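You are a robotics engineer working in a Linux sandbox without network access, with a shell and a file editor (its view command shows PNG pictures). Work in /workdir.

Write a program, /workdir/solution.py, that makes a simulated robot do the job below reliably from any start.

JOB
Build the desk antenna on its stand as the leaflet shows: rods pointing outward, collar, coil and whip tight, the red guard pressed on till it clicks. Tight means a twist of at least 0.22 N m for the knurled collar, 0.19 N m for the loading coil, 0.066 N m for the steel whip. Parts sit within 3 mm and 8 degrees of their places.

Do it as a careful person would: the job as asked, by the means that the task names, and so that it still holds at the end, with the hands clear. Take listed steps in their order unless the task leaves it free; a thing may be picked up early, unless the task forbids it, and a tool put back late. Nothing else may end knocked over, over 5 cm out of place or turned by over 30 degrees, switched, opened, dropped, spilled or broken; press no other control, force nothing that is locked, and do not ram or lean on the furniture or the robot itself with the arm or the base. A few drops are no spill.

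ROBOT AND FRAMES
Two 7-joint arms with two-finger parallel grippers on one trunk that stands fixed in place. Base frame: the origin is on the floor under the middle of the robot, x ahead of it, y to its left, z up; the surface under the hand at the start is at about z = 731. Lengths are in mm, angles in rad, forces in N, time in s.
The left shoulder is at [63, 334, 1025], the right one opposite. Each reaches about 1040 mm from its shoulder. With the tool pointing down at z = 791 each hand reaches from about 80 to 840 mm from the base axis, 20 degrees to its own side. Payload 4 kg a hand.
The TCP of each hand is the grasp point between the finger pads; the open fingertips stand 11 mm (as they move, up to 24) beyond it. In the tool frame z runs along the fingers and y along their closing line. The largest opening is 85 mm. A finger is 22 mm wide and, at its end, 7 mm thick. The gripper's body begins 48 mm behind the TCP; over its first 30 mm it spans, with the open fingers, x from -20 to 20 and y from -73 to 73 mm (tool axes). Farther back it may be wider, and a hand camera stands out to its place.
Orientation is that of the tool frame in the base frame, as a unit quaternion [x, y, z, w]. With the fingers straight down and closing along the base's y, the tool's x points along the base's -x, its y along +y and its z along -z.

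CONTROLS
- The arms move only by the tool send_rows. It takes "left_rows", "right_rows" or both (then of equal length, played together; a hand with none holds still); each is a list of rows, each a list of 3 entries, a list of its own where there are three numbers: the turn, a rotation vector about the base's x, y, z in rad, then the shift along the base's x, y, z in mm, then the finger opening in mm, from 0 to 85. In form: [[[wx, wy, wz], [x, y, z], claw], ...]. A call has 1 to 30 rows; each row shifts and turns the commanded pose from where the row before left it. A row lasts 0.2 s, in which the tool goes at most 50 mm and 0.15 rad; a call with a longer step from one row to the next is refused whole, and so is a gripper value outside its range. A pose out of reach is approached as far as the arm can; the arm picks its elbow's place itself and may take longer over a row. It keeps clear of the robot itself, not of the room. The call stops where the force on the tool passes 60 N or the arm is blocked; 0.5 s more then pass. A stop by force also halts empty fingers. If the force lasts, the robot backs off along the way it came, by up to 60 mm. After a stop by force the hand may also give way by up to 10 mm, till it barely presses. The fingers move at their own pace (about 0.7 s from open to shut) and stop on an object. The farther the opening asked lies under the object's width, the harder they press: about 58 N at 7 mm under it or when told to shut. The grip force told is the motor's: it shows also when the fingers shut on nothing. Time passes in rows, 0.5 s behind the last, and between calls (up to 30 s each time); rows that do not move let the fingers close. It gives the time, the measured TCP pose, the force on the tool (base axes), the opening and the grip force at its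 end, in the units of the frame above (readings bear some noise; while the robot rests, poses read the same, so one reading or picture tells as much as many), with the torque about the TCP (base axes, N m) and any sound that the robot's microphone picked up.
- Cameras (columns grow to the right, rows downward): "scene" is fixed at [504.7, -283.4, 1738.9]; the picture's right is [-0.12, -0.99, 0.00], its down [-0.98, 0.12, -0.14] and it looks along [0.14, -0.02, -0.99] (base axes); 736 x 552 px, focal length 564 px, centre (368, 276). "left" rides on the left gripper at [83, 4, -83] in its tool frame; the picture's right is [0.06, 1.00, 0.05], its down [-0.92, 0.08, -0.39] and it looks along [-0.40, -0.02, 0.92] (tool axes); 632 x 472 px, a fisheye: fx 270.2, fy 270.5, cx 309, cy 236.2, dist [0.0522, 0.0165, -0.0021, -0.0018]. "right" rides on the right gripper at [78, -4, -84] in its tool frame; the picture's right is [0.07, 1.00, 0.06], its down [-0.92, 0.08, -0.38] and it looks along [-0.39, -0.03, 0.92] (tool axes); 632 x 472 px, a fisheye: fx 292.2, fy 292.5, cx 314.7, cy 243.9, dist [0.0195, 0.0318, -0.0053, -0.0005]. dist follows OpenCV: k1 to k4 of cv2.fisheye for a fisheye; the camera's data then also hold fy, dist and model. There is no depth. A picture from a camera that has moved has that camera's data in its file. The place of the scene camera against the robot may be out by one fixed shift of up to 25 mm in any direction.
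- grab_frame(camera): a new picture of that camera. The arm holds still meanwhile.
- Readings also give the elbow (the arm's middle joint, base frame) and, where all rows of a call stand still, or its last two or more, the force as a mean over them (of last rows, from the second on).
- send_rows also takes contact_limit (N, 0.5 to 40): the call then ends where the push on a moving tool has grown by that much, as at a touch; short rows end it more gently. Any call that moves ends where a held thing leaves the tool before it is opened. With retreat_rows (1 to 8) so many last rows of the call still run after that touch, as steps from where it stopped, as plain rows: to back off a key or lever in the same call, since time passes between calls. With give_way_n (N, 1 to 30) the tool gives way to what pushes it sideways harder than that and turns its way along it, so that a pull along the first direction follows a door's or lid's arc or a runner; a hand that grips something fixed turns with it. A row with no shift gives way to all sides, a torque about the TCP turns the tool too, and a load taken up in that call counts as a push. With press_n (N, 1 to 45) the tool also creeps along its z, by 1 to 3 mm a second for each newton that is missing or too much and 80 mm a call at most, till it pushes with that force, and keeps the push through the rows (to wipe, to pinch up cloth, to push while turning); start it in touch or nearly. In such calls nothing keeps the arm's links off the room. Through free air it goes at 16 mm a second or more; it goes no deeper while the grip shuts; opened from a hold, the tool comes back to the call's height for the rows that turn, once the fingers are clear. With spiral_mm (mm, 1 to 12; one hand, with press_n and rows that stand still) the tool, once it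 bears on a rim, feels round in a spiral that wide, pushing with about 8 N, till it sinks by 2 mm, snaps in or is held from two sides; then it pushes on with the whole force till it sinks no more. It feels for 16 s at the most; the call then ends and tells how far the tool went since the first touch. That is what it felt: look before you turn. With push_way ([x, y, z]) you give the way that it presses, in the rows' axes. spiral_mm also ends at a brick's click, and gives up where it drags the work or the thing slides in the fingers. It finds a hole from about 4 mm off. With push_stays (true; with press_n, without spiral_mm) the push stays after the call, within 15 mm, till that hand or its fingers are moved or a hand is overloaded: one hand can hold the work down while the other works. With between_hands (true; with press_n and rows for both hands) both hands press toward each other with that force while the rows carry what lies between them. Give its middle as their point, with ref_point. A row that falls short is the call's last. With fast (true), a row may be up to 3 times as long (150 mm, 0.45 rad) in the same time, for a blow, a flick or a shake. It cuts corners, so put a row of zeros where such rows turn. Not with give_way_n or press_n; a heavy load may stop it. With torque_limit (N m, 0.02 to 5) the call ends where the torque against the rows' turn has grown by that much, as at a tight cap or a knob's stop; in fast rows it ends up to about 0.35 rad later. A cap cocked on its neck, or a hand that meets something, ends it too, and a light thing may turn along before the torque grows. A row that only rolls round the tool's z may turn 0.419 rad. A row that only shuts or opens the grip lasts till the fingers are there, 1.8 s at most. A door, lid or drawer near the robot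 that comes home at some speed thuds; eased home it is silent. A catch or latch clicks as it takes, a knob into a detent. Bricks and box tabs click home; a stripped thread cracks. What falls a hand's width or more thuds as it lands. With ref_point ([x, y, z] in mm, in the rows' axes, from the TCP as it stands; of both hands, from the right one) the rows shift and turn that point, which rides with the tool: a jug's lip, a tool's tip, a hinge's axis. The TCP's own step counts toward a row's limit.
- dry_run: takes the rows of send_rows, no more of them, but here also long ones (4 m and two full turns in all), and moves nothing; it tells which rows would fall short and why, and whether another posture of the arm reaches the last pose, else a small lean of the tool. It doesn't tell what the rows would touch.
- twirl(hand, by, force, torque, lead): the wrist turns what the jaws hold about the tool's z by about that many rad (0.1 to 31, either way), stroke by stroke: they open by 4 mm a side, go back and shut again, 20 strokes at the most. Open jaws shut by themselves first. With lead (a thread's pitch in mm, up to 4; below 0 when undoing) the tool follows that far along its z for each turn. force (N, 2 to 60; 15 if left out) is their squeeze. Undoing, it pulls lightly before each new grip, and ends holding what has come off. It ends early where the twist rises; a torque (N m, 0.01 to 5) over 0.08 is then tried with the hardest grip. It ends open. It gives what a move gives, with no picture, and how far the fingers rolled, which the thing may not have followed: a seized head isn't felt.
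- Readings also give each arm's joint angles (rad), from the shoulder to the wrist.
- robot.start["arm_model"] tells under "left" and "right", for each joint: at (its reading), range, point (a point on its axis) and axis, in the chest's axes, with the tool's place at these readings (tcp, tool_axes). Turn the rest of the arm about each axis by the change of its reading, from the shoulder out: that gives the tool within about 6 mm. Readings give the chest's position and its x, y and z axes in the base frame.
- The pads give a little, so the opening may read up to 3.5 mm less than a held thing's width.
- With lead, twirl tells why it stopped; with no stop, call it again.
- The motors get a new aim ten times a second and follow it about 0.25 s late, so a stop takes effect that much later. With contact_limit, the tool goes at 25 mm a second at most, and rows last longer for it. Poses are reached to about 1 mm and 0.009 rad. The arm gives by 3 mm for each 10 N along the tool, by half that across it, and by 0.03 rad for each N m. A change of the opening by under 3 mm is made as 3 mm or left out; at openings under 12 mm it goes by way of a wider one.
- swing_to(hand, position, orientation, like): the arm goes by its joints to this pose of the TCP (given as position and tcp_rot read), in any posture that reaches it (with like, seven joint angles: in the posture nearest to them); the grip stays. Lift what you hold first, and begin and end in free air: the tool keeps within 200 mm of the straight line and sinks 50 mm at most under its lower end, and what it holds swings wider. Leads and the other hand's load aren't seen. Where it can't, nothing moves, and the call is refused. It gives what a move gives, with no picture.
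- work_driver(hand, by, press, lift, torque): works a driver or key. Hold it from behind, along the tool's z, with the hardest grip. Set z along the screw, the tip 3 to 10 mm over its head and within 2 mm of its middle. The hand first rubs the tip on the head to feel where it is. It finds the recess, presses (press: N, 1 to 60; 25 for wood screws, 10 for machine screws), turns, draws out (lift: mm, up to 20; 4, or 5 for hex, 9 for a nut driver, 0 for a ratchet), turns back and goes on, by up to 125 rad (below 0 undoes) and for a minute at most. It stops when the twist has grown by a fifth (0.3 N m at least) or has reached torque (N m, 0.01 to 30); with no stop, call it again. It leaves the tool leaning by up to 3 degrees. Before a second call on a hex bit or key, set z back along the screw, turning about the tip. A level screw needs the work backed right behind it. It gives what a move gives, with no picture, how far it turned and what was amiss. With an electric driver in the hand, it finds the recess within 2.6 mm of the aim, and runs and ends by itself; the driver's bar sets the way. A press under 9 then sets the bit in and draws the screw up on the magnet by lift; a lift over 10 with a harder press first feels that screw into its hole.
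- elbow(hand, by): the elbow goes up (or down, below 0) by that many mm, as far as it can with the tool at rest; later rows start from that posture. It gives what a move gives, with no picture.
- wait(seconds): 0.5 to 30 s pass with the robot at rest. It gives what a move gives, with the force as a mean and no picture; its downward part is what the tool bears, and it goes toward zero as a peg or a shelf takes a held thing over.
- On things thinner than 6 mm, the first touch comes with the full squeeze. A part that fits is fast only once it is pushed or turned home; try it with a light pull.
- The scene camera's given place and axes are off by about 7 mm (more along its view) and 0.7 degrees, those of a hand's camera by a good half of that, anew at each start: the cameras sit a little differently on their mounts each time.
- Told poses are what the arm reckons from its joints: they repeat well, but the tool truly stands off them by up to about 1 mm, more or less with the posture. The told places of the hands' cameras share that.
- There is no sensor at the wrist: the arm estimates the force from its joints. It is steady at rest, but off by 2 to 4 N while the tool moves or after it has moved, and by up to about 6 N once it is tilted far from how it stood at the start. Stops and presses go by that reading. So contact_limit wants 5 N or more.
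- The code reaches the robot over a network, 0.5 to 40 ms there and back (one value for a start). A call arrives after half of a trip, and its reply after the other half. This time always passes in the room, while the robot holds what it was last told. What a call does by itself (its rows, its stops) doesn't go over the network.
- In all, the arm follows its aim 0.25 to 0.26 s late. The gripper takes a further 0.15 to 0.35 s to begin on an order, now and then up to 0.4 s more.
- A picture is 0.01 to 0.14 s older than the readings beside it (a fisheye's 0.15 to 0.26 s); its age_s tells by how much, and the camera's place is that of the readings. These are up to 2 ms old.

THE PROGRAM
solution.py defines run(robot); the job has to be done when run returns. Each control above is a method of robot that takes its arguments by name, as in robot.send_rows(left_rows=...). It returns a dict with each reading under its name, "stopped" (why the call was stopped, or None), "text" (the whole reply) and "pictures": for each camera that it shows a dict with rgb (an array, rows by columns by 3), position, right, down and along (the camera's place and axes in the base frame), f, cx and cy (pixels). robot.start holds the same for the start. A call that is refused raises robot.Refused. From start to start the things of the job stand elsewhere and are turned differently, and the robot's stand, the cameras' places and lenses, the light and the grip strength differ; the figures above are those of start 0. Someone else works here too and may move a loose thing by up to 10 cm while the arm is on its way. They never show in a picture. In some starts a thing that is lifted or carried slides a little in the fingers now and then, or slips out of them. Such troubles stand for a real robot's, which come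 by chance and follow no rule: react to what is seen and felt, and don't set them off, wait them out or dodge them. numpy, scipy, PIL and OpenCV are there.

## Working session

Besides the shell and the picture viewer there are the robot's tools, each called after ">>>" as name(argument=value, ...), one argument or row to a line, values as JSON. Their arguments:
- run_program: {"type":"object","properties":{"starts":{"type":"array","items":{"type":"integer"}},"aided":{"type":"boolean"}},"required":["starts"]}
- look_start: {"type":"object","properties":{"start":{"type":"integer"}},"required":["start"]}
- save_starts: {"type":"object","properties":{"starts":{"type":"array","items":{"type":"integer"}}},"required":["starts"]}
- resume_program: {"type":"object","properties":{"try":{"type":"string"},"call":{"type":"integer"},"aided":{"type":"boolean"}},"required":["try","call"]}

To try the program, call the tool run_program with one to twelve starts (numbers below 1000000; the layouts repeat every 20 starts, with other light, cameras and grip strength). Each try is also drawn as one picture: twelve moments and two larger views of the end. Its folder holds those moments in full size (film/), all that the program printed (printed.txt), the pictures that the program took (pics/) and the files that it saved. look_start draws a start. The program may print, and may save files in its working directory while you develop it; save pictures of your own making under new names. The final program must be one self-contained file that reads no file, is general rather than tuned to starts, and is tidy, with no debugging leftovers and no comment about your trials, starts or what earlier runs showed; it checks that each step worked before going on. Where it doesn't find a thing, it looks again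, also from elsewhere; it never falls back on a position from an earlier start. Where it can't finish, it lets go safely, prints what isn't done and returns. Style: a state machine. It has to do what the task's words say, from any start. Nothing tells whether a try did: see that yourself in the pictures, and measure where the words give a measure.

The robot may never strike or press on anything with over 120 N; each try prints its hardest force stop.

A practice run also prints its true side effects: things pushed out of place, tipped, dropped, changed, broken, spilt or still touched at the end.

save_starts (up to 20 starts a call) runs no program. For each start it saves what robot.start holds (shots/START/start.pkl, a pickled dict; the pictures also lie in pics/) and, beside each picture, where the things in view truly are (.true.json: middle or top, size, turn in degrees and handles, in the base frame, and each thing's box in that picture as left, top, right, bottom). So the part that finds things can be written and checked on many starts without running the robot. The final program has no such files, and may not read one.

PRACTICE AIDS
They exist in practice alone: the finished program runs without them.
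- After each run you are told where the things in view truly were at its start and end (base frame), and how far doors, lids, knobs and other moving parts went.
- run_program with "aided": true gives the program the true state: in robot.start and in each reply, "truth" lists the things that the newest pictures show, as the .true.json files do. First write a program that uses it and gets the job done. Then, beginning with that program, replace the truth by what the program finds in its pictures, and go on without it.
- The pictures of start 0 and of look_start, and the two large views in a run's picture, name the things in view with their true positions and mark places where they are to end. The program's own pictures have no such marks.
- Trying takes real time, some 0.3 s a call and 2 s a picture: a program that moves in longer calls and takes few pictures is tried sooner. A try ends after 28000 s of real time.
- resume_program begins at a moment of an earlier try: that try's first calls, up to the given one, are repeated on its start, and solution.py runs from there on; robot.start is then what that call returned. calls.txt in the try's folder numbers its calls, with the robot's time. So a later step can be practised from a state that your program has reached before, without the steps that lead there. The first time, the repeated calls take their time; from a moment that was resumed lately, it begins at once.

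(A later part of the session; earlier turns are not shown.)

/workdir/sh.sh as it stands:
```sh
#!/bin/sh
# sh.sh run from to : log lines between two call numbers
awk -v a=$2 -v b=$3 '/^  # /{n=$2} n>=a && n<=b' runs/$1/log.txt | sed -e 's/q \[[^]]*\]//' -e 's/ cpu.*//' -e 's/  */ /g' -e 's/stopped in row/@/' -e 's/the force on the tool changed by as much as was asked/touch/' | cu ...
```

```bash
cd /workdir && wc -l src/*.py && cat src/g_room.py
```

```text
    89 src/a_head.py
   128 src/b_shapes.py
    61 src/c_kit.py
   292 src/d_sight.py
   236 src/e_find.py
   226 src/f_arm.py
   304 src/g_room.py
   138 src/h_plan.py
   880 src/i_job.py
  2354 total

# ---------------------------------------------------------------- keeping clear

def spheres(boxes, margin):
    """Rows of x, y, z and radius that fill boxes, with their corners."""
    rows = []
    for box in boxes:
        radius = (box.high - box.low).min() / 2
        ticks = [np.linspace(low + radius, high - radius, math.ceil((high - low) / radius - 1.01))
                 for low, high in zip(box.low, box.high)]
        rows += [[*centre, radius + margin] for centre in itertools.product(*ticks)]
        rows += [[*corner, margin] for corner in box.lattice((), 1)]
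    return np.array(rows)


HAND_BODY = np.vstack([
    spheres([Box([-19, -70, -86], [19, 70, -48])], 1.0),
    spheres([Box([-55, -18, -125], [-30, 18, -85]), Box([62, -16, -140], [100, 16, -82]),
             Box([38, -47, -172], [78, 47, -138])], 5.0),
    [[0, 0, -115, 48], [0, 0, -150, 52], *([0, 0, -z, 60] for z in (190, 230, 270, 310))]])


def arm_surface(arm):
    """Points all round an arm and its hand as they stand, in the base frame."""
    joints = SHOULDER, arm.mirror * arm.reading('elbow'), arm.tool(-WRIST_TO_TCP * EZ)
    centres = np.vstack([np.linspace(joints[0], joints[1], 9), np.linspace(joints[1], joints[2], 8), arm.tool(HAND_BODY[:, :3])])
    radii = np.concatenate([np.full(17, 60.0), HAND_BODY[:, 3]]) + 8
    ways = unit(np.array([way for way in itertools.product((-3, -1, 1, 3), repeat=3) if 3 in np.abs(way)]))
    return thinned((centres + radii[:, None] * ways[:, None]).reshape(-1, 3), 12) * arm.mirror


class Obstacles:
    def __init__(self, points, table):
        self.tree, self.table = cKDTree(points), table

    def met_by(self, arm, *more):
        """The obstacles, with some more sets of points, as an arm has them."""
        return Obstacles(np.vstack([self.tree.data, *more]) * arm.mirror, self.table)

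    def gaps(self, centres, radii):
        """The least gap, up to 30 mm, of each set of spheres."""
        gaps = np.full(centres.shape[:2], 30.0)
        for size in np.unique(np.ceil(radii / 20)):
            chosen = np.ceil(radii / 20) == size
            gaps[:, chosen] = self.tree.query(centres[:, chosen], distance_upper_bound=20 * size + 30)[0] - radii[chosen]
        return np.minimum(gaps.min(1), 30.0)

    def clearance(self, tools, openings, load=np.zeros((0, 4)), airborne=False):
        """The gap that the arm, the hand and its load keep at each tool pose, with the fingers within some openings."""
        p, R = stacked(tools)
        openings = np.linspace(np.min(openings), np.max(openings), 1 + math.ceil((np.ptp(openings) - 2) / 30))
        balls = np.vstack([HAND_BODY, *(spheres(finger_boxes(opening), 0.5) for opening in openings), load])
        centres = p[:, None] + balls[:, :3] @ R.transpose(0, 2, 1)
        wrists = p - WRIST_TO_TCP * R[:, :, 2]
        elbows, _, unlikely = postures(tools)
        swings = np.clip(unlikely.argmin(0) + [[-1], [2]], 0, len(elbows) - 1)
        forearm = np.stack([wrists + t * (elbow - wrists) for elbow in elbows[swings, range(len(p))] for t in (0.2, 0.4, 0.6)], 1)
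        heights = (centres[..., 2] - balls[:, 3] - self.table)[:, :None if airborne else len(HAND_BODY)]
        return np.min([self.gaps(centres, balls[:, 3]), self.gaps(forearm, np.full(6, 60.0)), heights.min(1)], 0)


class Room:
    """What stands on the table: the known things, and a height map of everything else."""
    CELL = 4.0

    def __init__(self, bench):
        self.bench, self.things = bench, []
        self.grid = np.dstack(np.meshgrid(np.arange(100, 1200, self.CELL), np.arange(-1200, 450, self.CELL), indexing='ij'))
        self.bare = np.zeros(self.grid.shape[:2], bool)
        self.clutter = np.zeros((0, 3))

    def surface(self, thing):
        return thing.pose(thing.kind.shape.hull * self.bench.scale)

    def at_height(self, cells, height):
        return np.column_stack([self.grid[cells], np.zeros(cells.sum()) + self.bench.table + height])

    def distance_to(self, points):
        """How far each cell is from the nearest of some points, seen from above."""
        free = np.ones(self.bare.shape, np.uint8)
        cells = np.round((points[:, :2] - self.grid[0, 0]) / self.CELL).astype(int)
        free[tuple(np.clip(cells, 0, np.array(free.shape) - 1).T)] = 0
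        return self.CELL * cv2.distanceTransform(free, cv2.DIST_L2, 5)

    def carve(self, views):
        """Maps the unknown things: space is free where some picture shows bare table through it."""
        def hidden(cells, height):
            cells = cells.copy()
            for view in views:
                if cells.any():
                    cells[cells] = sample(view.bare, view.project(self.at_height(cells, height))) == 0
            return cells

        taken = hidden(np.ones_like(self.bare), 2)
        known = np.vstack([self.surface(thing)[thing.kind.shape.hull[:, 0] < thing.kind.size + 6] for thing in self.things])
        taken = ndimage.binary_opening(taken & (self.distance_to(known) > 10), np.ones((3, 3)), border_value=1)
        self.bare = ~taken
        taken = ndimage.binary_erosion(taken, border_value=1)
        taken &= ~np.logical_and.accumulate(taken, 0)            # the floor before the table's edge
        limit = self.height_limit(taken, views)
        layers = []
        for height in np.arange(4, 330, 6.0):
            above = hidden(taken, height + 14) & (limit > height + 6)
            layers.append(self.at_height(taken & ~(above & ndimage.binary_erosion(taken, border_value=1)), height))
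            taken = above
        self.clutter = np.vstack(layers)

    def height_limit(self, taken, views):
        """Things on the table are low, but for the white leaflets that lean back at its far side."""
        back = np.logical_and.accumulate(taken[::-1], 0)[::-1]
        depth = self.CELL * np.cumsum(back, 0)
        points = self.at_height(back, 10)
        light, seen = np.zeros((2, len(points)))
        for view in views:
            pixels = view.project(points)
            weight = sample(view.clear, pixels) * unit(view.camera.p - points)[:, 2] ** 8
            light, seen = light + weight * (sample(view.rgb, pixels).min(1) > 0.6 * TABLE_GREY), seen + weight
        dark = np.zeros(back.shape, np.float32)
        dark[back] = light < 0.5 * seen
        dark = ndimage.maximum_filter(ndimage.uniform_filter(dark, 7) > 0.6, 9)
        slope = 12 + 1.55 * ndimage.maximum_filter(depth, (1, 11))
        return np.where(back, np.maximum(slope, 105 * dark), 105)

    def obstacles(self, *without, also=()):
        things = [thing for thing in (*self.things, *also) if thing not in without]
        things += [Thing(ROD, rod.pose * Pose(np.zeros(3), turn(play * 3 * DEG))) for play in (EY, -EY, EZ, -EZ)
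                   for rod in things if rod.kind is ROD and rod.pose.p[2] > self.bench.table + 50]
        return Obstacles(np.vstack([self.clutter, np.zeros((1, 3)), *map(self.surface, things)]), self.bench.table)

    def free_spots(self, thing, site, count):
        """Roomy places within easy reach, and off the stand's site, to put a thing down; the handiest first."""
        others = np.vstack([self.surface(other) for other in self.things if other is not thing])
        room = np.minimum(self.distance_to(others), self.distance_to(self.at_height(~self.bare, 0)))
        room -= thing.kind.shape.radius
        reach, to_stand, to_thing = (np.linalg.norm(self.grid - p[:2], axis=2) for p in (SHOULDER, site, thing.pose.p))
        cost = (excess(room, 70, 10) + excess(reach, 560, 690) + excess(reach, 420, 300) + excess(to_stand, 250, 170)
                + to_thing / 100 + to_stand / 200)
        spots = []
        while len(spots) < count and np.isfinite(cost.min()):
            spot = self.grid[np.unravel_index(cost.argmin(), cost.shape)]
            cost[np.linalg.norm(self.grid - spot, axis=2) < 70] = np.inf
            spots.append(np.array([*spot, 0]))
        return spots

    def best_slide(self, stand, movable):
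        """A straight slide of the stand to a roomy place that both hands reach; only movable things may be in its way."""
        foot, scale, others = stand.pose.p, self.bench.scale, self.obstacles(stand, *movable).tree.data
        room = self.distance_to(others) - 60 * scale
        cells = [(foot[:2] + share * (self.grid - foot[:2]) - self.grid[0, 0]) / self.CELL for share in np.linspace(0.2, 1, 12)]
        narrowest = np.min([sample(room, at[..., ::-1]) for at in cells], 0)
        left, right, far = (np.linalg.norm(self.grid - p[:2], axis=2) for p in (LEFT_SHOULDER, SHOULDER, foot))
        cost = (excess(narrowest, 20, 4) + excess(room, 120, 65) + excess(left, 940, 1025) + excess(right, 420, 330)
                + excess(right, 640, 700) + far / 50 + 3 * (far > 42))
        best = self.grid[np.unravel_index(cost.argmin(), cost.shape)]
        return np.array([*(best - foot[:2]), 0]) * np.isfinite(cost.min())


def routes(start, spin, goal, step):
    """Ways from one tool pose to another, the lowest first: up, across, and down. The hand turns on top, or all along."""
    turns = np.array([[spin, *lean_of(start)], [spin_of(goal), *lean_of(goal)]])
    span = max(712.0, *(length(pose.p - WRIST_TO_TCP * pose.R[:, 2] - SHOULDER) + 0.01 for pose in (start, goal)))
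    across = length((goal.p - start.p)[:2])
    climb = goal.p[2] - start.p[2]
    options = [(rise, 0, short) for rise in (0, 30, 70) for short in (130, 210) if rise < climb and short < across]
    options += [(max(climb, 0) + rise, max(-climb, 0) + rise, across) for rise in (0, 25, 55, 90, 130, 180, 240, 310)]
    for all_along, (first, last, short) in itertools.product((False, True), options):
        turning_point = goal.p + (start.p - goal.p) * short / (across + 1e-9)
        corners = np.array([start.p, start.p + first * EZ, [*turning_point[:2], start.p[2] + first],
                            [*turning_point[:2], goal.p[2] + last], goal.p + last * EZ, goal.p])
        legs = np.linalg.norm(np.diff(corners, axis=0), axis=1)
        shares = np.cumsum([0, all_along * legs[0], legs[1], legs[2], legs[3] + 1, all_along * legs[4]])
        states = np.hstack([corners, turns[0] + np.outer(shares / shares[-1], turns[1] - turns[0])])
        path = [start]
        for a, b in zip(states, states[1:]):
            count = math.ceil(max(length((b - a)[:3]) / step, length((b - a)[3:]) / 0.11) - 1e-3)
            for state in np.linspace(a, b, count + 1)[1:]:
                path += straight(path[-1], within_reach(Pose(state[:3], hand(state[3], state[4:])), span), 49)
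        yield path[1:] or [goal]


def free_way(arm, goal, opening, obstacles, load=np.zeros((0, 4))):
    """The lowest way to a pose that is free and within the arm's reach; it is slow where it is narrow."""
    start, openings = arm.tool, (arm.width, arm.width if len(load) else opening)
    ends = obstacles.clearance([start, goal], openings, load, True) - 0.5

    def needed(pose, margin):
        apart = [length((pose.p - end.p)[:2]) + 40 * length(pose.R - end.R) for end in (start, goal)]
        return min(12 + margin, *(np.minimum(ends, margin) + 0.15 * np.array(apart)))

    def spare(poses, margin):
        gaps = obstacles.clearance(poses, openings, load, True)
        return gaps, min(gap - needed(pose, margin) for gap, pose in zip(gaps, poses))

    def beside(end, margin):
        """The nearest pose by an end of the way from which the hand can go straight up."""
        for far, way in [(0, 0), *itertools.product((15, 30, 50, 80), range(0, 360, 30))]:
            via = end.shifted(far * level(way * DEG))
            poses = [*straight(end, via, 7), *straight(via, via.shifted(200 * EZ), 7)]
            if spare([within_reach(pose, 730) for pose in poses], margin)[1] >= 0:
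                return within_reach(via, 730)
        return end

    def ways(margin):
        step = 32 if len(load) else 48
        yield from routes(start, arm.spin, goal, step)
        first, last = beside(start, margin), beside(goal, margin)
        for route in routes(first, arm.spin, last, step):
            yield [*straight(start, first, step), *route, *straight(last, goal, step)]

    for margin, bend in itertools.product((5, 0.8), (0.25, 0)):
        for path in ways(margin):
            bends = least_bend(*postures([start, *path])[1:])
            if bends.min() < min(bend, 0.8 * bends[0], 0.8 * bends[-1]):
                continue
            gaps, left = spare([start, *path], margin)
            legs = list(zip([start, *path], path, np.minimum(gaps[1:], gaps[:-1]) < 29))
            narrows = [start, *(pose for a, b, narrow in legs if narrow for pose in straight(a, b, 7, 0.05))]
            if left >= 0 and spare(narrows, margin)[1] >= 0 and arm.can_follow(path):
                return [pose for a, b, narrow in legs for pose in straight(a, b, 17 if narrow else 49)]
    raise NoWay('no free way for the arm')


def move(arm, goal, opening, obstacles, load=np.zeros((0, 4))):
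    """Takes an arm to a pose on a free way, and once more if it is flipped on the way or before."""
    def go(pose):
        path = free_way(arm, pose, opening, obstacles, load)
        arm.asked = opening
        arm.follow(path, rest=2)

    if not len(load) and arm.asked != opening and obstacles.clearance([arm.tool], (arm.width, opening), airborne=True) > 3:
        arm.grip(opening)
    try:
        go(goal)
    except NoWay:
        if not arm.flipped:
            raise
    if arm.flipped:
        with contextlib.suppress(NoWay):
            go(within_reach(Pose(np.array([*arm.tool.p[:2], obstacles.table + 400]), arm.tool.R)))
            arm.unflip()
        go(goal)


class Helper:
    """The left arm. It waits aside, and presses on the stand's foot so that the stand does not turn along."""
    ASIDE = Pose(np.array([470.0, -440.0, 1080.0]), hand(-10 * DEG, -15 * DEG * EY))
    PUSH = 30               # in N
    REACH = 1005            # how far from its shoulder the stand may be

    def __init__(self, arm, other_arm, room):
        self.arm, self.other_arm, self.room = arm, other_arm, room
        self.way_back = []

    @property
    def holding(self):
        return bool(self.way_back) and self.arm.force[2] > self.PUSH / 3

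    def approaches(self, stand, obstacles):
        """Ways for the fingertips in under the rods and onto the foot, the best first."""
        scale, options = self.room.bench.scale, []
        for way, lean, roll in itertools.product(range(-60, 151, 6), (50, 60, 70), (0, -30, 30, -60, 60)):
            inward = level(way * DEG)
            R = hand((way + roll) * DEG, lean * DEG * np.cross(inward, EZ))
            corner = R @ [-11, -np.sign(round(R[2, 1], 3)) * 7.5, fingertip(SHUT)]
            over = Pose(stand.pose.p * self.arm.mirror + scale * (22 * EZ - 41 * inward) + 6 * EZ - corner, R)
            options.append([over.shifted(-back * R[:, 2]) for back in range(120, -1, -20)])
        costs = np.maximum(*(strain([poses[i] for poses in options], -0.5) for i in (0, -1)))
        for i in np.flatnonzero(np.isfinite(costs)):
            costs[i] += 2 * excess(obstacles.clearance(options[i], SHUT).min(), 16, 3)
        return [options[i] for i in np.argsort(costs)[:40:4] if np.isfinite(costs[i])]

    def hold(self, stand):
        arm = self.arm
        other_hand = [stand.pose.p + radius * Cone.ring(radius, 10) + (height + 120 * self.room.bench.scale) * EZ
                      for radius, height in ((35, 0), (55, 35), (80, 65), (110, 100), (110, 130), (110, 170))]
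        post = [thing for thing in self.room.things if thing.kind in (STAND, SLEEVE)]
        obstacles = self.room.obstacles(*post).met_by(arm, arm_surface(self.other_arm), *other_hand)
        for approach in self.approaches(stand, obstacles):
            with contextlib.suppress(NoWay):
                path = free_way(arm, approach[0], SHUT, obstacles) + approach
                if arm.can_follow(path):
                    self.way_back, arm.asked = approach[::-1], SHUT
                    arm.follow(path[:-1])
                    arm.settle(path[-1], 1.5)
                    self.press()
                    return

    def press(self):
        """The push leans toward the shoulder, or the stretched arm would shove the stand away."""
        arm = self.arm
        way = unit(0.4 * level(bearing(SHOULDER - arm.tool.p)) - EZ) * arm.mirror
        for _ in range(3):
            if self.way_back and not self.holding:
                arm.stay(6, press_n=self.PUSH, push_way=way.tolist(), push_stays=True)

    def leave(self):
        """Backs out from under the rods and goes aside."""
        arm, apart = self.arm, [length(pose.p - self.arm.tool.p) for pose in self.way_back]
        if min(apart, default=np.inf) < 40:
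            arm.lift_off()
            arm.follow(self.way_back[np.argmin(apart):])
        self.way_back = []
        if length(arm.tool.p - self.ASIDE.p) > 30:
            move(arm, self.ASIDE, SHUT, self.room.obstacles().met_by(arm, arm_surface(self.other_arm)))
```

```bash
cd /workdir && W=170 ./sh.sh 029_start103 690 765
```

```text
 # 690 pic
= update_hold [ 0.4 -0. 0.1] coil[-0.4 0. 1.2] y140 t1
 # 691 1046.4 1 [523.1 -16.1 795. ] F [-0.5 -0.9 0.5] T 0.02 w 24.5 84 | z764 y140 t0
 # 692 1049.7 14 contact=7 [523.2 -15.7 774.1] F [-0.9 -0.8 7.2] T 0.02 w 24.5 84 | z743 y140 t0
= lower above 0.6 [536.6 -23.2 744.5]
 # 693 1051.3 1 [523. -15.6 774.1] F [ 0. -0.3 1. ] T 0.02 w 40.8 0 
 # 694 1052.6 4 [523.3 -16.6 815.9] F [ 0.2 -0.3 -1.1] T -0.23 w 40.8 0 
> choose coil call 694
= choose coil [536.6 -23.2 743.8] mount=True cost 0.0 lean 0>0 open+16
> pick coil call 694
 # 696 1056.3 13 [536.1 -23.4 824.4] F [ 0.1 -0.5 0.7] T -0.06 w 40.8 0 
 # 697 pic
 match pick coil 0.49
 # 698 1057.1 1 [537. -23.6 824.7] F [ 0. -0.8 0.5] T -0.01 w 40.8 0 
 # 699 1057.8 1 [536.8 -24.6 823.6] F [ 0.4 -0.6 0.8] T -0.06 w 40.8 0 
 # 700 1060.2 9 contact=8 [537.9 -24.3 779.7] F [ 0.7 -1. 0.7] T -0.01 w 40.8 0 
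 # 701 1060.9 1 [537.8 -24.7 779.8] F [ 0.4 -1.1 0.6] T -0.22 w 40.8 0 
 # 702 1062.4 1 [537.8 -24.7 779.8] F [ 0.5 -1.1 0.7] T -0.23 w 24.8 84 
 # 703 pic
 # 704 1063.8 4 [537.7 -24.7 824.6] F [ 0.6 -0.7 -0.4] T -0.11 w 24.8 84 | z788 y140 t0
> carry coil call 704
= stroke [150. -80.]
 # 706 1070.9 30 [ 650.3 -244.3 943.1] F [ 0.2 0.2 -0.7] T -0.09 w 24.8 85 | z906 y-43 t1
 # 707 1072.0 3 [ 656. -255.7 943.1] F [ 0.2 -0.5 0.8] T -0.03 w 24.8 84 | z906 y-37 t0
 # 708 pic
= update_hold [-0.2 0.1 0.5] coil[-0.8 0.1 0.3] y-37 t0
= locate_stand True [ 657. -254.4 743.8] stan[ 0. -0.4 0.5] y-180 t0 
 # 709 1073.1 1 [ 656.5 -254. 943.4] F [-0.1 -1. 0.9] T -0.13 w 24.8 84 | z907 y-38 t0
 # 710 1073.8 1 [ 656.9 -254.4 943.4] F [ 0.2 -1. 0.4] T -0.05 w 24.8 84 | z907 y-38 t0
> insert coil call 710
 # 711 1076.9 15 contact=7 [ 656.3 -253.9 929.4] F [ 0.3 -0.6 2.3] T -0.16 w 24.8 85 @ 13 : touch | z893 y-38 t0
= lower above 5.3 [ 656.5 -254. 893.4]
> steady coil call 711
 # 714 LEFT 30 {} [511.7, -196.0, 853.2] [2.7, 1.7, -1.9] [1.087, 0.89, -0.03, 1.794, 2.171, 0.749, -1.644] RF [-2.5, -0.3, 2.5] None {}
 # 715 LEFT 6 {} [590.9, -230.3, 802.1] [3.5, 1.1, -2.1] [1.005, 1.073, 0.003, 1.515, 2.201, 0.63, -1.583] RF [-2.5, -0.3, 2.1] None {}
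 # 716 LEFT 1 {} [605.7, -238.7, 794.2] [2.9, 1.0, -1.5] [0.995, 1.108, 0.009, 1.45, 2.189, 0.604, -1.557] RF [-2.4, -0.4, 2.1] None {}
 # 717 LEFT 6 {'press_n': 30, 'push_stays': True} [602.6, -235.1, 784.0] [5.6, -1.4, 17.9] [0.983, 1.143, -0.021, 1.48, 2.293, 0.703, -1.656] RF [-1.8, -0.3, 1.5] None {}
 # 718 pic
= locate_stand True [ 657.3 -254.6 743.8] stan[ 0.3 -0.6 0.5] y-180 t0 
= stroke [150. -80.]
= steady 7 [602.6 235.1 784. ] z[ 8.1 3.7 -4.6] x[-1.4 8.8 4.5] F[ 5.6 1.4 17.9] q[0.983, 1.143, -0.021, 1.48, 2.293, 0.703, -1.656]
> screw coil call 718
 # 719 1091.5 1 [ 656.4 -254. 929.4] F [-1.3 1.5 1.4] T -0.12 w 24.8 20 | z893 y-38 t0
 # 720 1097.9 29 torque_=0.65 [ 656.6 -255.7 929.8] F [-2.1 -2.7 0.3] T -0.11 w 24.8 20 | z893 y91 t0
 # 721 1099.5 1 [ 657.6 -255.8 928.5] F [ 0.8 -1.4 1.1] T 0.05 w 32.8 0 | z893 y89 t0
= screw -0.16 turns 0.64 above 4.6 coil[ 0.7 -1.6 -0.3] y89 t0 stan[ 0.3 -0.6 0.5] y-180 t0
> screw coil call 721
 # 722 1106.1 30 [ 655.3 -253.9 929.3] F [ 0.7 -0.7 0.8] T -0.03 w 32.5 0 | z893 y89 t0
 # 723 1106.8 1 [ 655.8 -254.1 928.8] F [ 0.4 -0.6 1. ] T -0.14 w 32.5 0 | z893 y89 t0
 # 724 pic
= locate_stand True [ 656.7 -254.5 743.8] stan[-0.3 -0.5 0.5] y-180 t0 
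 # 725 1108.0 1 [ 655.8 -254. 928.9] F [ 0.4 -0.6 0.9] T -0.12 w 32.5 0 | z893 y89 t0
 # 726 1108.8 1 [ 656.9 -254. 928.8] F [ 0.5 -0.3 0.5] T -0.03 w 32.5 0 | z893 y89 t0
 # 727 1109.9 1 [ 656.9 -254.1 929.2] F [-0.1 -1. 1.5] T -0.09 w 24.5 16 | z893 y89 t0
 # 728 1116.2 29 torque_=0.65 [ 655.8 -254.9 929.2] F [ 3.4 -2. 1.9] T -0.04 w 24.5 16 | z893 y-142 t1
 # 729 1117.4 1 [ 655.4 -254.6 928.6] F [ 1.1 -1.2 1.2] T -0.15 w 32.5 0 | z893 y-142 t0
= screw 0.04 turns 1.28 above 4.0 coil[-0.5 -0.4 -0.2] y-142 t0 stan[-0.3 -0.5 0.5] y-180 t0
> screw coil call 729
 # 730 1123.9 30 [ 658.3 -253.6 929. ] F [ 1.6 -0.4 -0.1] T -0.06 w 32.5 0 | z893 y-141 t0
 # 731 1124.6 1 [ 658.3 -253.5 928.7] F [ 1.8 -0.5 -0.2] T -0.07 w 32.5 0 | z893 y-141 t0
 # 732 pic
= locate_stand True [ 657. -254.4 743.8] stan[-0. -0.4 0.5] y-180 t0 
 # 733 1125.8 1 [ 656.6 -254.1 928.2] F [ 1.7 -0.3 0.1] T -0.1 w 32.5 0 | z893 y-141 t0
 # 734 1127.0 1 [ 656.9 -254.2 928.1] F [ 0.6 -0.8 0.6] T -0.21 w 24.8 17 | z893 y-142 t0
 # 735 1133.3 29 torque_=0.65 [ 657.2 -254.5 928.1] F [-0.9 -0.9 0.5] T -0.08 w 24.8 16 | z893 y-11 t0
 # 736 1134.5 1 [ 656.7 -254.3 928.6] F [ 0.7 -0.9 0.5] T -0.17 w 32.5 0 | z893 y-11 t0
= screw 0.02 turns 1.92 above 3.4 coil[-0.2 -0.1 -0.2] y-11 t0 stan[-0. -0.4 0.5] y-180 t0
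> screw coil call 736
 # 737 1141.0 30 [ 656.7 -254.5 929.1] F [ 1.1 -1.3 1.1] T -0.13 w 32.5 0 | z893 y-10 t0
 # 738 1141.7 1 [ 656.8 -254.4 928.9] F [ 1.1 -1.3 1.2] T -0.14 w 32.5 0 | z893 y-10 t0
 # 739 pic
= locate_stand True [ 656.7 -254.4 743.8] stan[-0.3 -0.4 0.5] y-180 t0 
 # 740 1142.9 1 [ 656.4 -254.2 927.4] F [ 1.4 -1.4 1.7] T -0.06 w 32.5 0 | z893 y-10 t0
 # 741 1144.0 1 [ 656.8 -254.4 928.1] F [ 0.9 -1.2 1.5] T -0.16 w 24.8 17 | z893 y-10 t0
 # 742 1150.4 29 torque_=0.65 [ 656.9 -254.4 928.2] F [ 0.1 -0.5 2.6] T -0.04 w 24.8 17 | z893 y119 t0
 # 743 1151.5 1 [ 656.9 -254.1 927.8] F [ 1.4 -0.1 0.9] T -0.02 w 32.8 0 | z893 y119 t0
= screw 0.05 turns 2.56 above 2.7 coil[-0. 0.1 -1. ] y119 t0 stan[-0.3 -0.4 0.5] y-180 t0
> screw coil call 743
 # 744 1158.1 30 [ 657.3 -254.8 927.9] F [ 0.8 -0.4 1.2] T -0.07 w 32.8 0 | z893 y119 t0
 # 745 1158.8 1 [ 657.3 -254.7 928. ] F [ 0.9 -0.4 1.1] T -0.07 w 32.8 0 | z893 y119 t0
 # 746 pic
= locate_stand True [ 657. -254.2 743.8] stan[ 0. -0.2 0.5] y-180 t0 
 # 747 1160.0 1 [ 656.5 -254.5 926.8] F [ 1.5 -0.5 1.4] T -0.06 w 32.8 0 | z893 y119 t0
 # 748 1160.7 1 [ 656.5 -254.5 927. ] F [ 1.4 -0.5 1.4] T -0.06 w 32.8 0 | z893 y119 t0
 # 749 1161.5 1 [ 656.8 -253.6 926.5] F [ 1.7 -0.9 1.7] T -0.06 w 32.8 0 | z893 y119 t0
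 # 750 1162.8 1 [ 656.7 -254.2 927.2] F [ 1.7 -0.1 1.8] T -0.05 w 24.8 18 @ 1 : the force on the tool passed its limit at 60 N (the readings are from after the stop) | z8
coil, screw: the arm was stopped: @ 1 (right hand): the force on the tool passed its limit at 60 N (the readings are from after the stop); the commanded pose is now the m
> recover coil call 750
 # 751 LEFT 1 {'contact_limit': 40} [604.4, -234.4, 789.1] [2.6, 0.8, -2.4] [0.972, 1.143, -0.038, 1.489, 2.314, 0.737, -1.665] RF [1.1, -0.1, 1.4] None {}
 # 752 LEFT 7 {} [509.9, -196.1, 853.8] [3.2, 1.0, -2.5] [1.068, 0.892, -0.07, 1.796, 2.169, 0.777, -1.623] RF [1.0, -0.2, 1.6] None {}
 # 754 LEFT 22 {} [470.0, 439.2, 1078.9] [1.2, -0.9, -1.0] [-0.225, 0.093, 0.112, 1.691, 3.03, -1.112, -2.944] RF [0.5, -0.3, 1.3] None {}
 # 756 LEFT 4 {} [469.9, 439.1, 1144.1] [1.1, -0.5, -0.6] [-0.215, 0.075, 0.122, 1.501, 3.039, -1.318, -2.967] RF [0.8, -0.1, 1.0] None {}
! UNFLIP left 756 [-0.215, 0.075, 0.122, 1.501, 3.039, -1.318, -2.967]
 # 757 1175.7 0 hand=left positio=[620.0, 400.0, 1200.0] orienta=[0.8870108331782217, -0.0, 0.4617486132350339, 0.0] like=[-0.215, 0.075, 0.122, 1.501, 3.039, -1.318, -2.
 # 758 1187.4 0 hand=left positio=[620.0, 400.0, 1200.0] orienta=[0.8870108331782217, -0.0, 0.4617486132350339, 0.0] like=[0, 0, 0, 1.7, 0, 0.5, 0] [ 656.7 -254.2 927.4] 
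! -> [-0.117, 0.014, 0.11, 1.777, -0.442, 0.44, 0.538]
 # 760 LEFT 12 {} [469.9, 440.2, 1080.5] [0.3, -1.6, -0.2] [-0.171, 0.091, 0.175, 1.686, -0.115, 1.121, 0.197] RF [2.0, -0.1, 1.0] None {}
 # 761 1191.5 1 [ 656.7 -254.2 927.7] F [ 2.1 -0.1 1.4] T -0.14 w 40.8 0 
 # 762 1193.0 5 [ 656.5 -254. 982.7] F [ 0.7 -0.8 0.1] T -0.12 w 40.8 0 
> search coil call 762
 # 763 1195.3 1 [ 656.5 -254.2 982.5] F [ 0.7 -0.7 0.1] T -0.11 w 85.2 0 
 # 765 1198.0 10 [ 608.5 -203.7 1064.1] F [ 1.5 -0.8 0.9] T -0.01 w 85.2 0 
```

```bash
cd /workdir && cat t55.py && cat dev.py | head -120 && ls runs/029_start103 && cat runs/029_start103/printed.txt | tail -20
```

```text
from dev import *
R=Run(sys.argv[1]); name=sys.argv[2]; last=None
for n,c in enumerate(R.calls):
    if not c: continue
    for t in c[2].get('truth') or []:
        if t['name']==name:
            p=np.array(t['centre'])
            if last is None or length(p-last)>3:
                print(n,c[0],c[2].get('clock'),p,t['tilt'],t['yaw'],'tcp',c[2].get('right_position'),c[2].get('right_grip_width')); last=p
import os
os.environ['OMP_NUM_THREADS']=os.environ['OPENBLAS_NUM_THREADS']='1'
from prod import *
import pickle,glob,time,sys
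np.set_printoptions(suppress=True,precision=2,linewidth=170)
NAMES={'antenna stand':STAND,'copper sleeve':SLEEVE,'cross hub':HUB,'radial rod':ROD,'clamp disc':DISC,'knurled collar':COLLAR,'insulator':INSULATOR,'loading coil':COIL,'steel whip':WHIP,'tip guard':GUARD}
def loadview(f,bench):
    p,l=pickle.load(open(f,'rb'))[:2]
    v=View(p,Pose(np.array(l['right_position']),Rotation.from_quat(l['right_tcp_rot']).as_matrix()),l['right_grip_width'],bench); v.name=f.split('/')[-1][:-4]; return v
def views_of(run,bench,pat='*'): return [loadview(f,bench) for f in sorted(glob.glob(f'runs/{run}/p*_{pat}.pkl'))]
def truth_things(T):
    st=[t for t in T if t['name']=='antenna stand'][0]; Z=st['foot_top_z'][0]; s=st['size'][2]/162; out=[]
    for t in T:
        k=NAMES.get(t['name'])
        if not k: continue
        c=np.array(t['centre'],float); R=turn(EZ*t['yaw']*DEG)
        if t['tilt']>45: R=R@turn(EY*90*DEG); p=c-R[:,2]*k.shape.high[2]*s/2; p[2]=Z+k.shape.high[0]*s
        else:
            p=np.array([c[0],c[1],Z+(6*s if k is WHIP else 0)])
            if k is ROD: p-=45*s*R[:,0]
        out.append(Thing(k,Pose(p,R)))
    return out,Z,s
def overlay(v,things,centre,half,size=300,dots=True):
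    c=v.project(np.array(centre)); h=half*v.focal[0]/length(centre-v.camera.p); k=size/2/h
    M=np.array([[k,0,size/2-k*c[0]],[0,k,size/2-k*c[1]]]); im=cv2.warpAffine(np.clip(v.rgb,0,255).astype(np.uint8),M,(size,size),flags=cv2.INTER_CUBIC)
    for t in things if dots else ():
        for u in v.edges(t)[1]:
            q=M@[*u,1]; cv2.circle(im,(int(q[0]*16),int(q[1]*16)),14,(0,255,0),-1,cv2.LINE_AA,4)
    return im
def sheet(f,ims,cols):
    ims=list(ims); ims+=[ims[0]*0]*(-len(ims)%cols)
    cv2.imwrite(f,np.vstack([np.hstack(ims[i:i+cols]) for i in range(0,len(ims),cols)])[...,::-1])
KINDS={k.name:k for k in (*NAMES.values(),HOLDER)}
def cal(n):
    (p,R,z,s),th=pickle.load(open(f'v/cal{n}.pkl','rb')); b=Bench(Pose(p,R),z,s)
    return b,[Thing(KINDS[k],Pose(p,R)) for k,p,R in th],views_of(f'011_start{n}',b)
def rectify(v,frame,ra,rb,ppm,gain=1,grid=10):
    u=np.arange(ra[0],ra[1],1/ppm);w=np.arange(rb[1],rb[0],-1/ppm)
    X=frame(np.stack([*np.meshgrid(u,w),np.zeros((len(w),len(u)))],-1))
    im=np.clip(gain*sample(v.rgb,v.project(X)),0,255).astype(np.uint8)
    if grid:
        for g in range(int(np.ceil(ra[0]/grid))*grid,int(ra[1]),grid): im[::5,int(round((g-ra[0])*ppm))]=(0,255,255) if g else (255,0,0)
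        for g in range(int(np.floor(rb[1]/grid))*grid,int(rb[0]),-grid): im[int(round((rb[1]-g)*ppm)),::5]=(0,255,255) if g else (255,0,0)
    return im
class Run:
    def __init__(s,name):
        s.dir='runs/'+name; s.calls=[]; f=open(s.dir+'/replies.pkl','rb')
        while True:
            try: s.calls.append(pickle.load(f))
            except Exception: break
        import re; m=re.search(r"^RESUME='.*/(\d+)_",open(s.dir+'/solution.py').read(),re.M); s.off=int(m.group(1)) if m else 0
        s.calls=[None]*s.off+s.calls
        g=[i for i,c in enumerate(s.calls) if c and c[0]=='grab_frame']; fs=sorted(glob.glob(s.dir+'/pics/*_right.png'),key=lambda f:int(f.split('/')[-1].split('_')[0]))
        s.pics=dict(zip(g,fs[len(fs)-len(g):]))
    def state(s,n):
        fs=sorted(glob.glob(s.dir+'/snap/*.pkl'),key=lambda f:(int(f.split('/')[-1].split('_')[0]),os.path.getmtime(f))); f=[f for f in fs if int(f.split('/')[-1].split('_')[0])<=n][-1]
        class U(pickle.Unpickler):
            def persistent_load(u,i): return globals()[i]
        d,things,asked=U(open(f,'rb')).load()
        class R: start=[c for c in s.calls[:n+1] if c and 'right_position' in c[2]][-1][2]
        R.dry_run=lambda *a,**k:{}
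        B=Builder(R()); vars(B.bench).update(vars(d.pop('bench'))); vars(B).update(d); B.room.things=things; B.arm.asked=asked
        z=np.load(s.dir+'/snap/room.npz'); B.room.clutter,B.room.bare=z['c'],z['b']; return B
    def view(s,n,bench):
        p=dict(s.calls[n][2]['pictures']['right']); p['rgb']=cv2.imread(s.pics[n])[...,::-1]
        l=[c for c in s.calls[:n+1] if c and 'right_position' in c[2]][-1][2]
        return View(p,Pose(np.array(l['right_position']),Rotation.from_quat(l['right_tcp_rot']).as_matrix()),l['right_grip_width'],bench)
    def truth(s,n):
        T=list(s.calls[n][2].get('truth') or [])
        for c in s.calls[:n][::-1]:
            if c and any(t['name']=='antenna stand' for t in T): break
            if c: T+=[t for t in c[2].get('truth') or [] if t['name']=='antenna stand']
        return T
def whole(v,things=(),k=1.0):
    im=np.clip(v.rgb,0,255).astype(np.uint8); im=cv2.resize(im,None,fx=k,fy=k,interpolation=cv2.INTER_AREA)
    for t in things:
        for u in v.edges(t)[1]: cv2.circle(im,(int(u[0]*16*k),int(u[1]*16*k)),8,(0,255,0),-1,cv2.LINE_AA,4)
    return im
calls.txt
film
film.png
log.txt
pics
printed.txt
replies.pkl
snap
solution.py
numpy/_core/fromnumeric.py:3860: RuntimeWarning: Mean of empty slice.
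  return _methods._mean(a, axis=axis, dtype=dtype,
numpy/_core/_methods.py:144: RuntimeWarning: invalid value encountered in scalar divide
  ret = ret.dtype.type(ret / rcount)
ZeroDivisionError: division by zero
```

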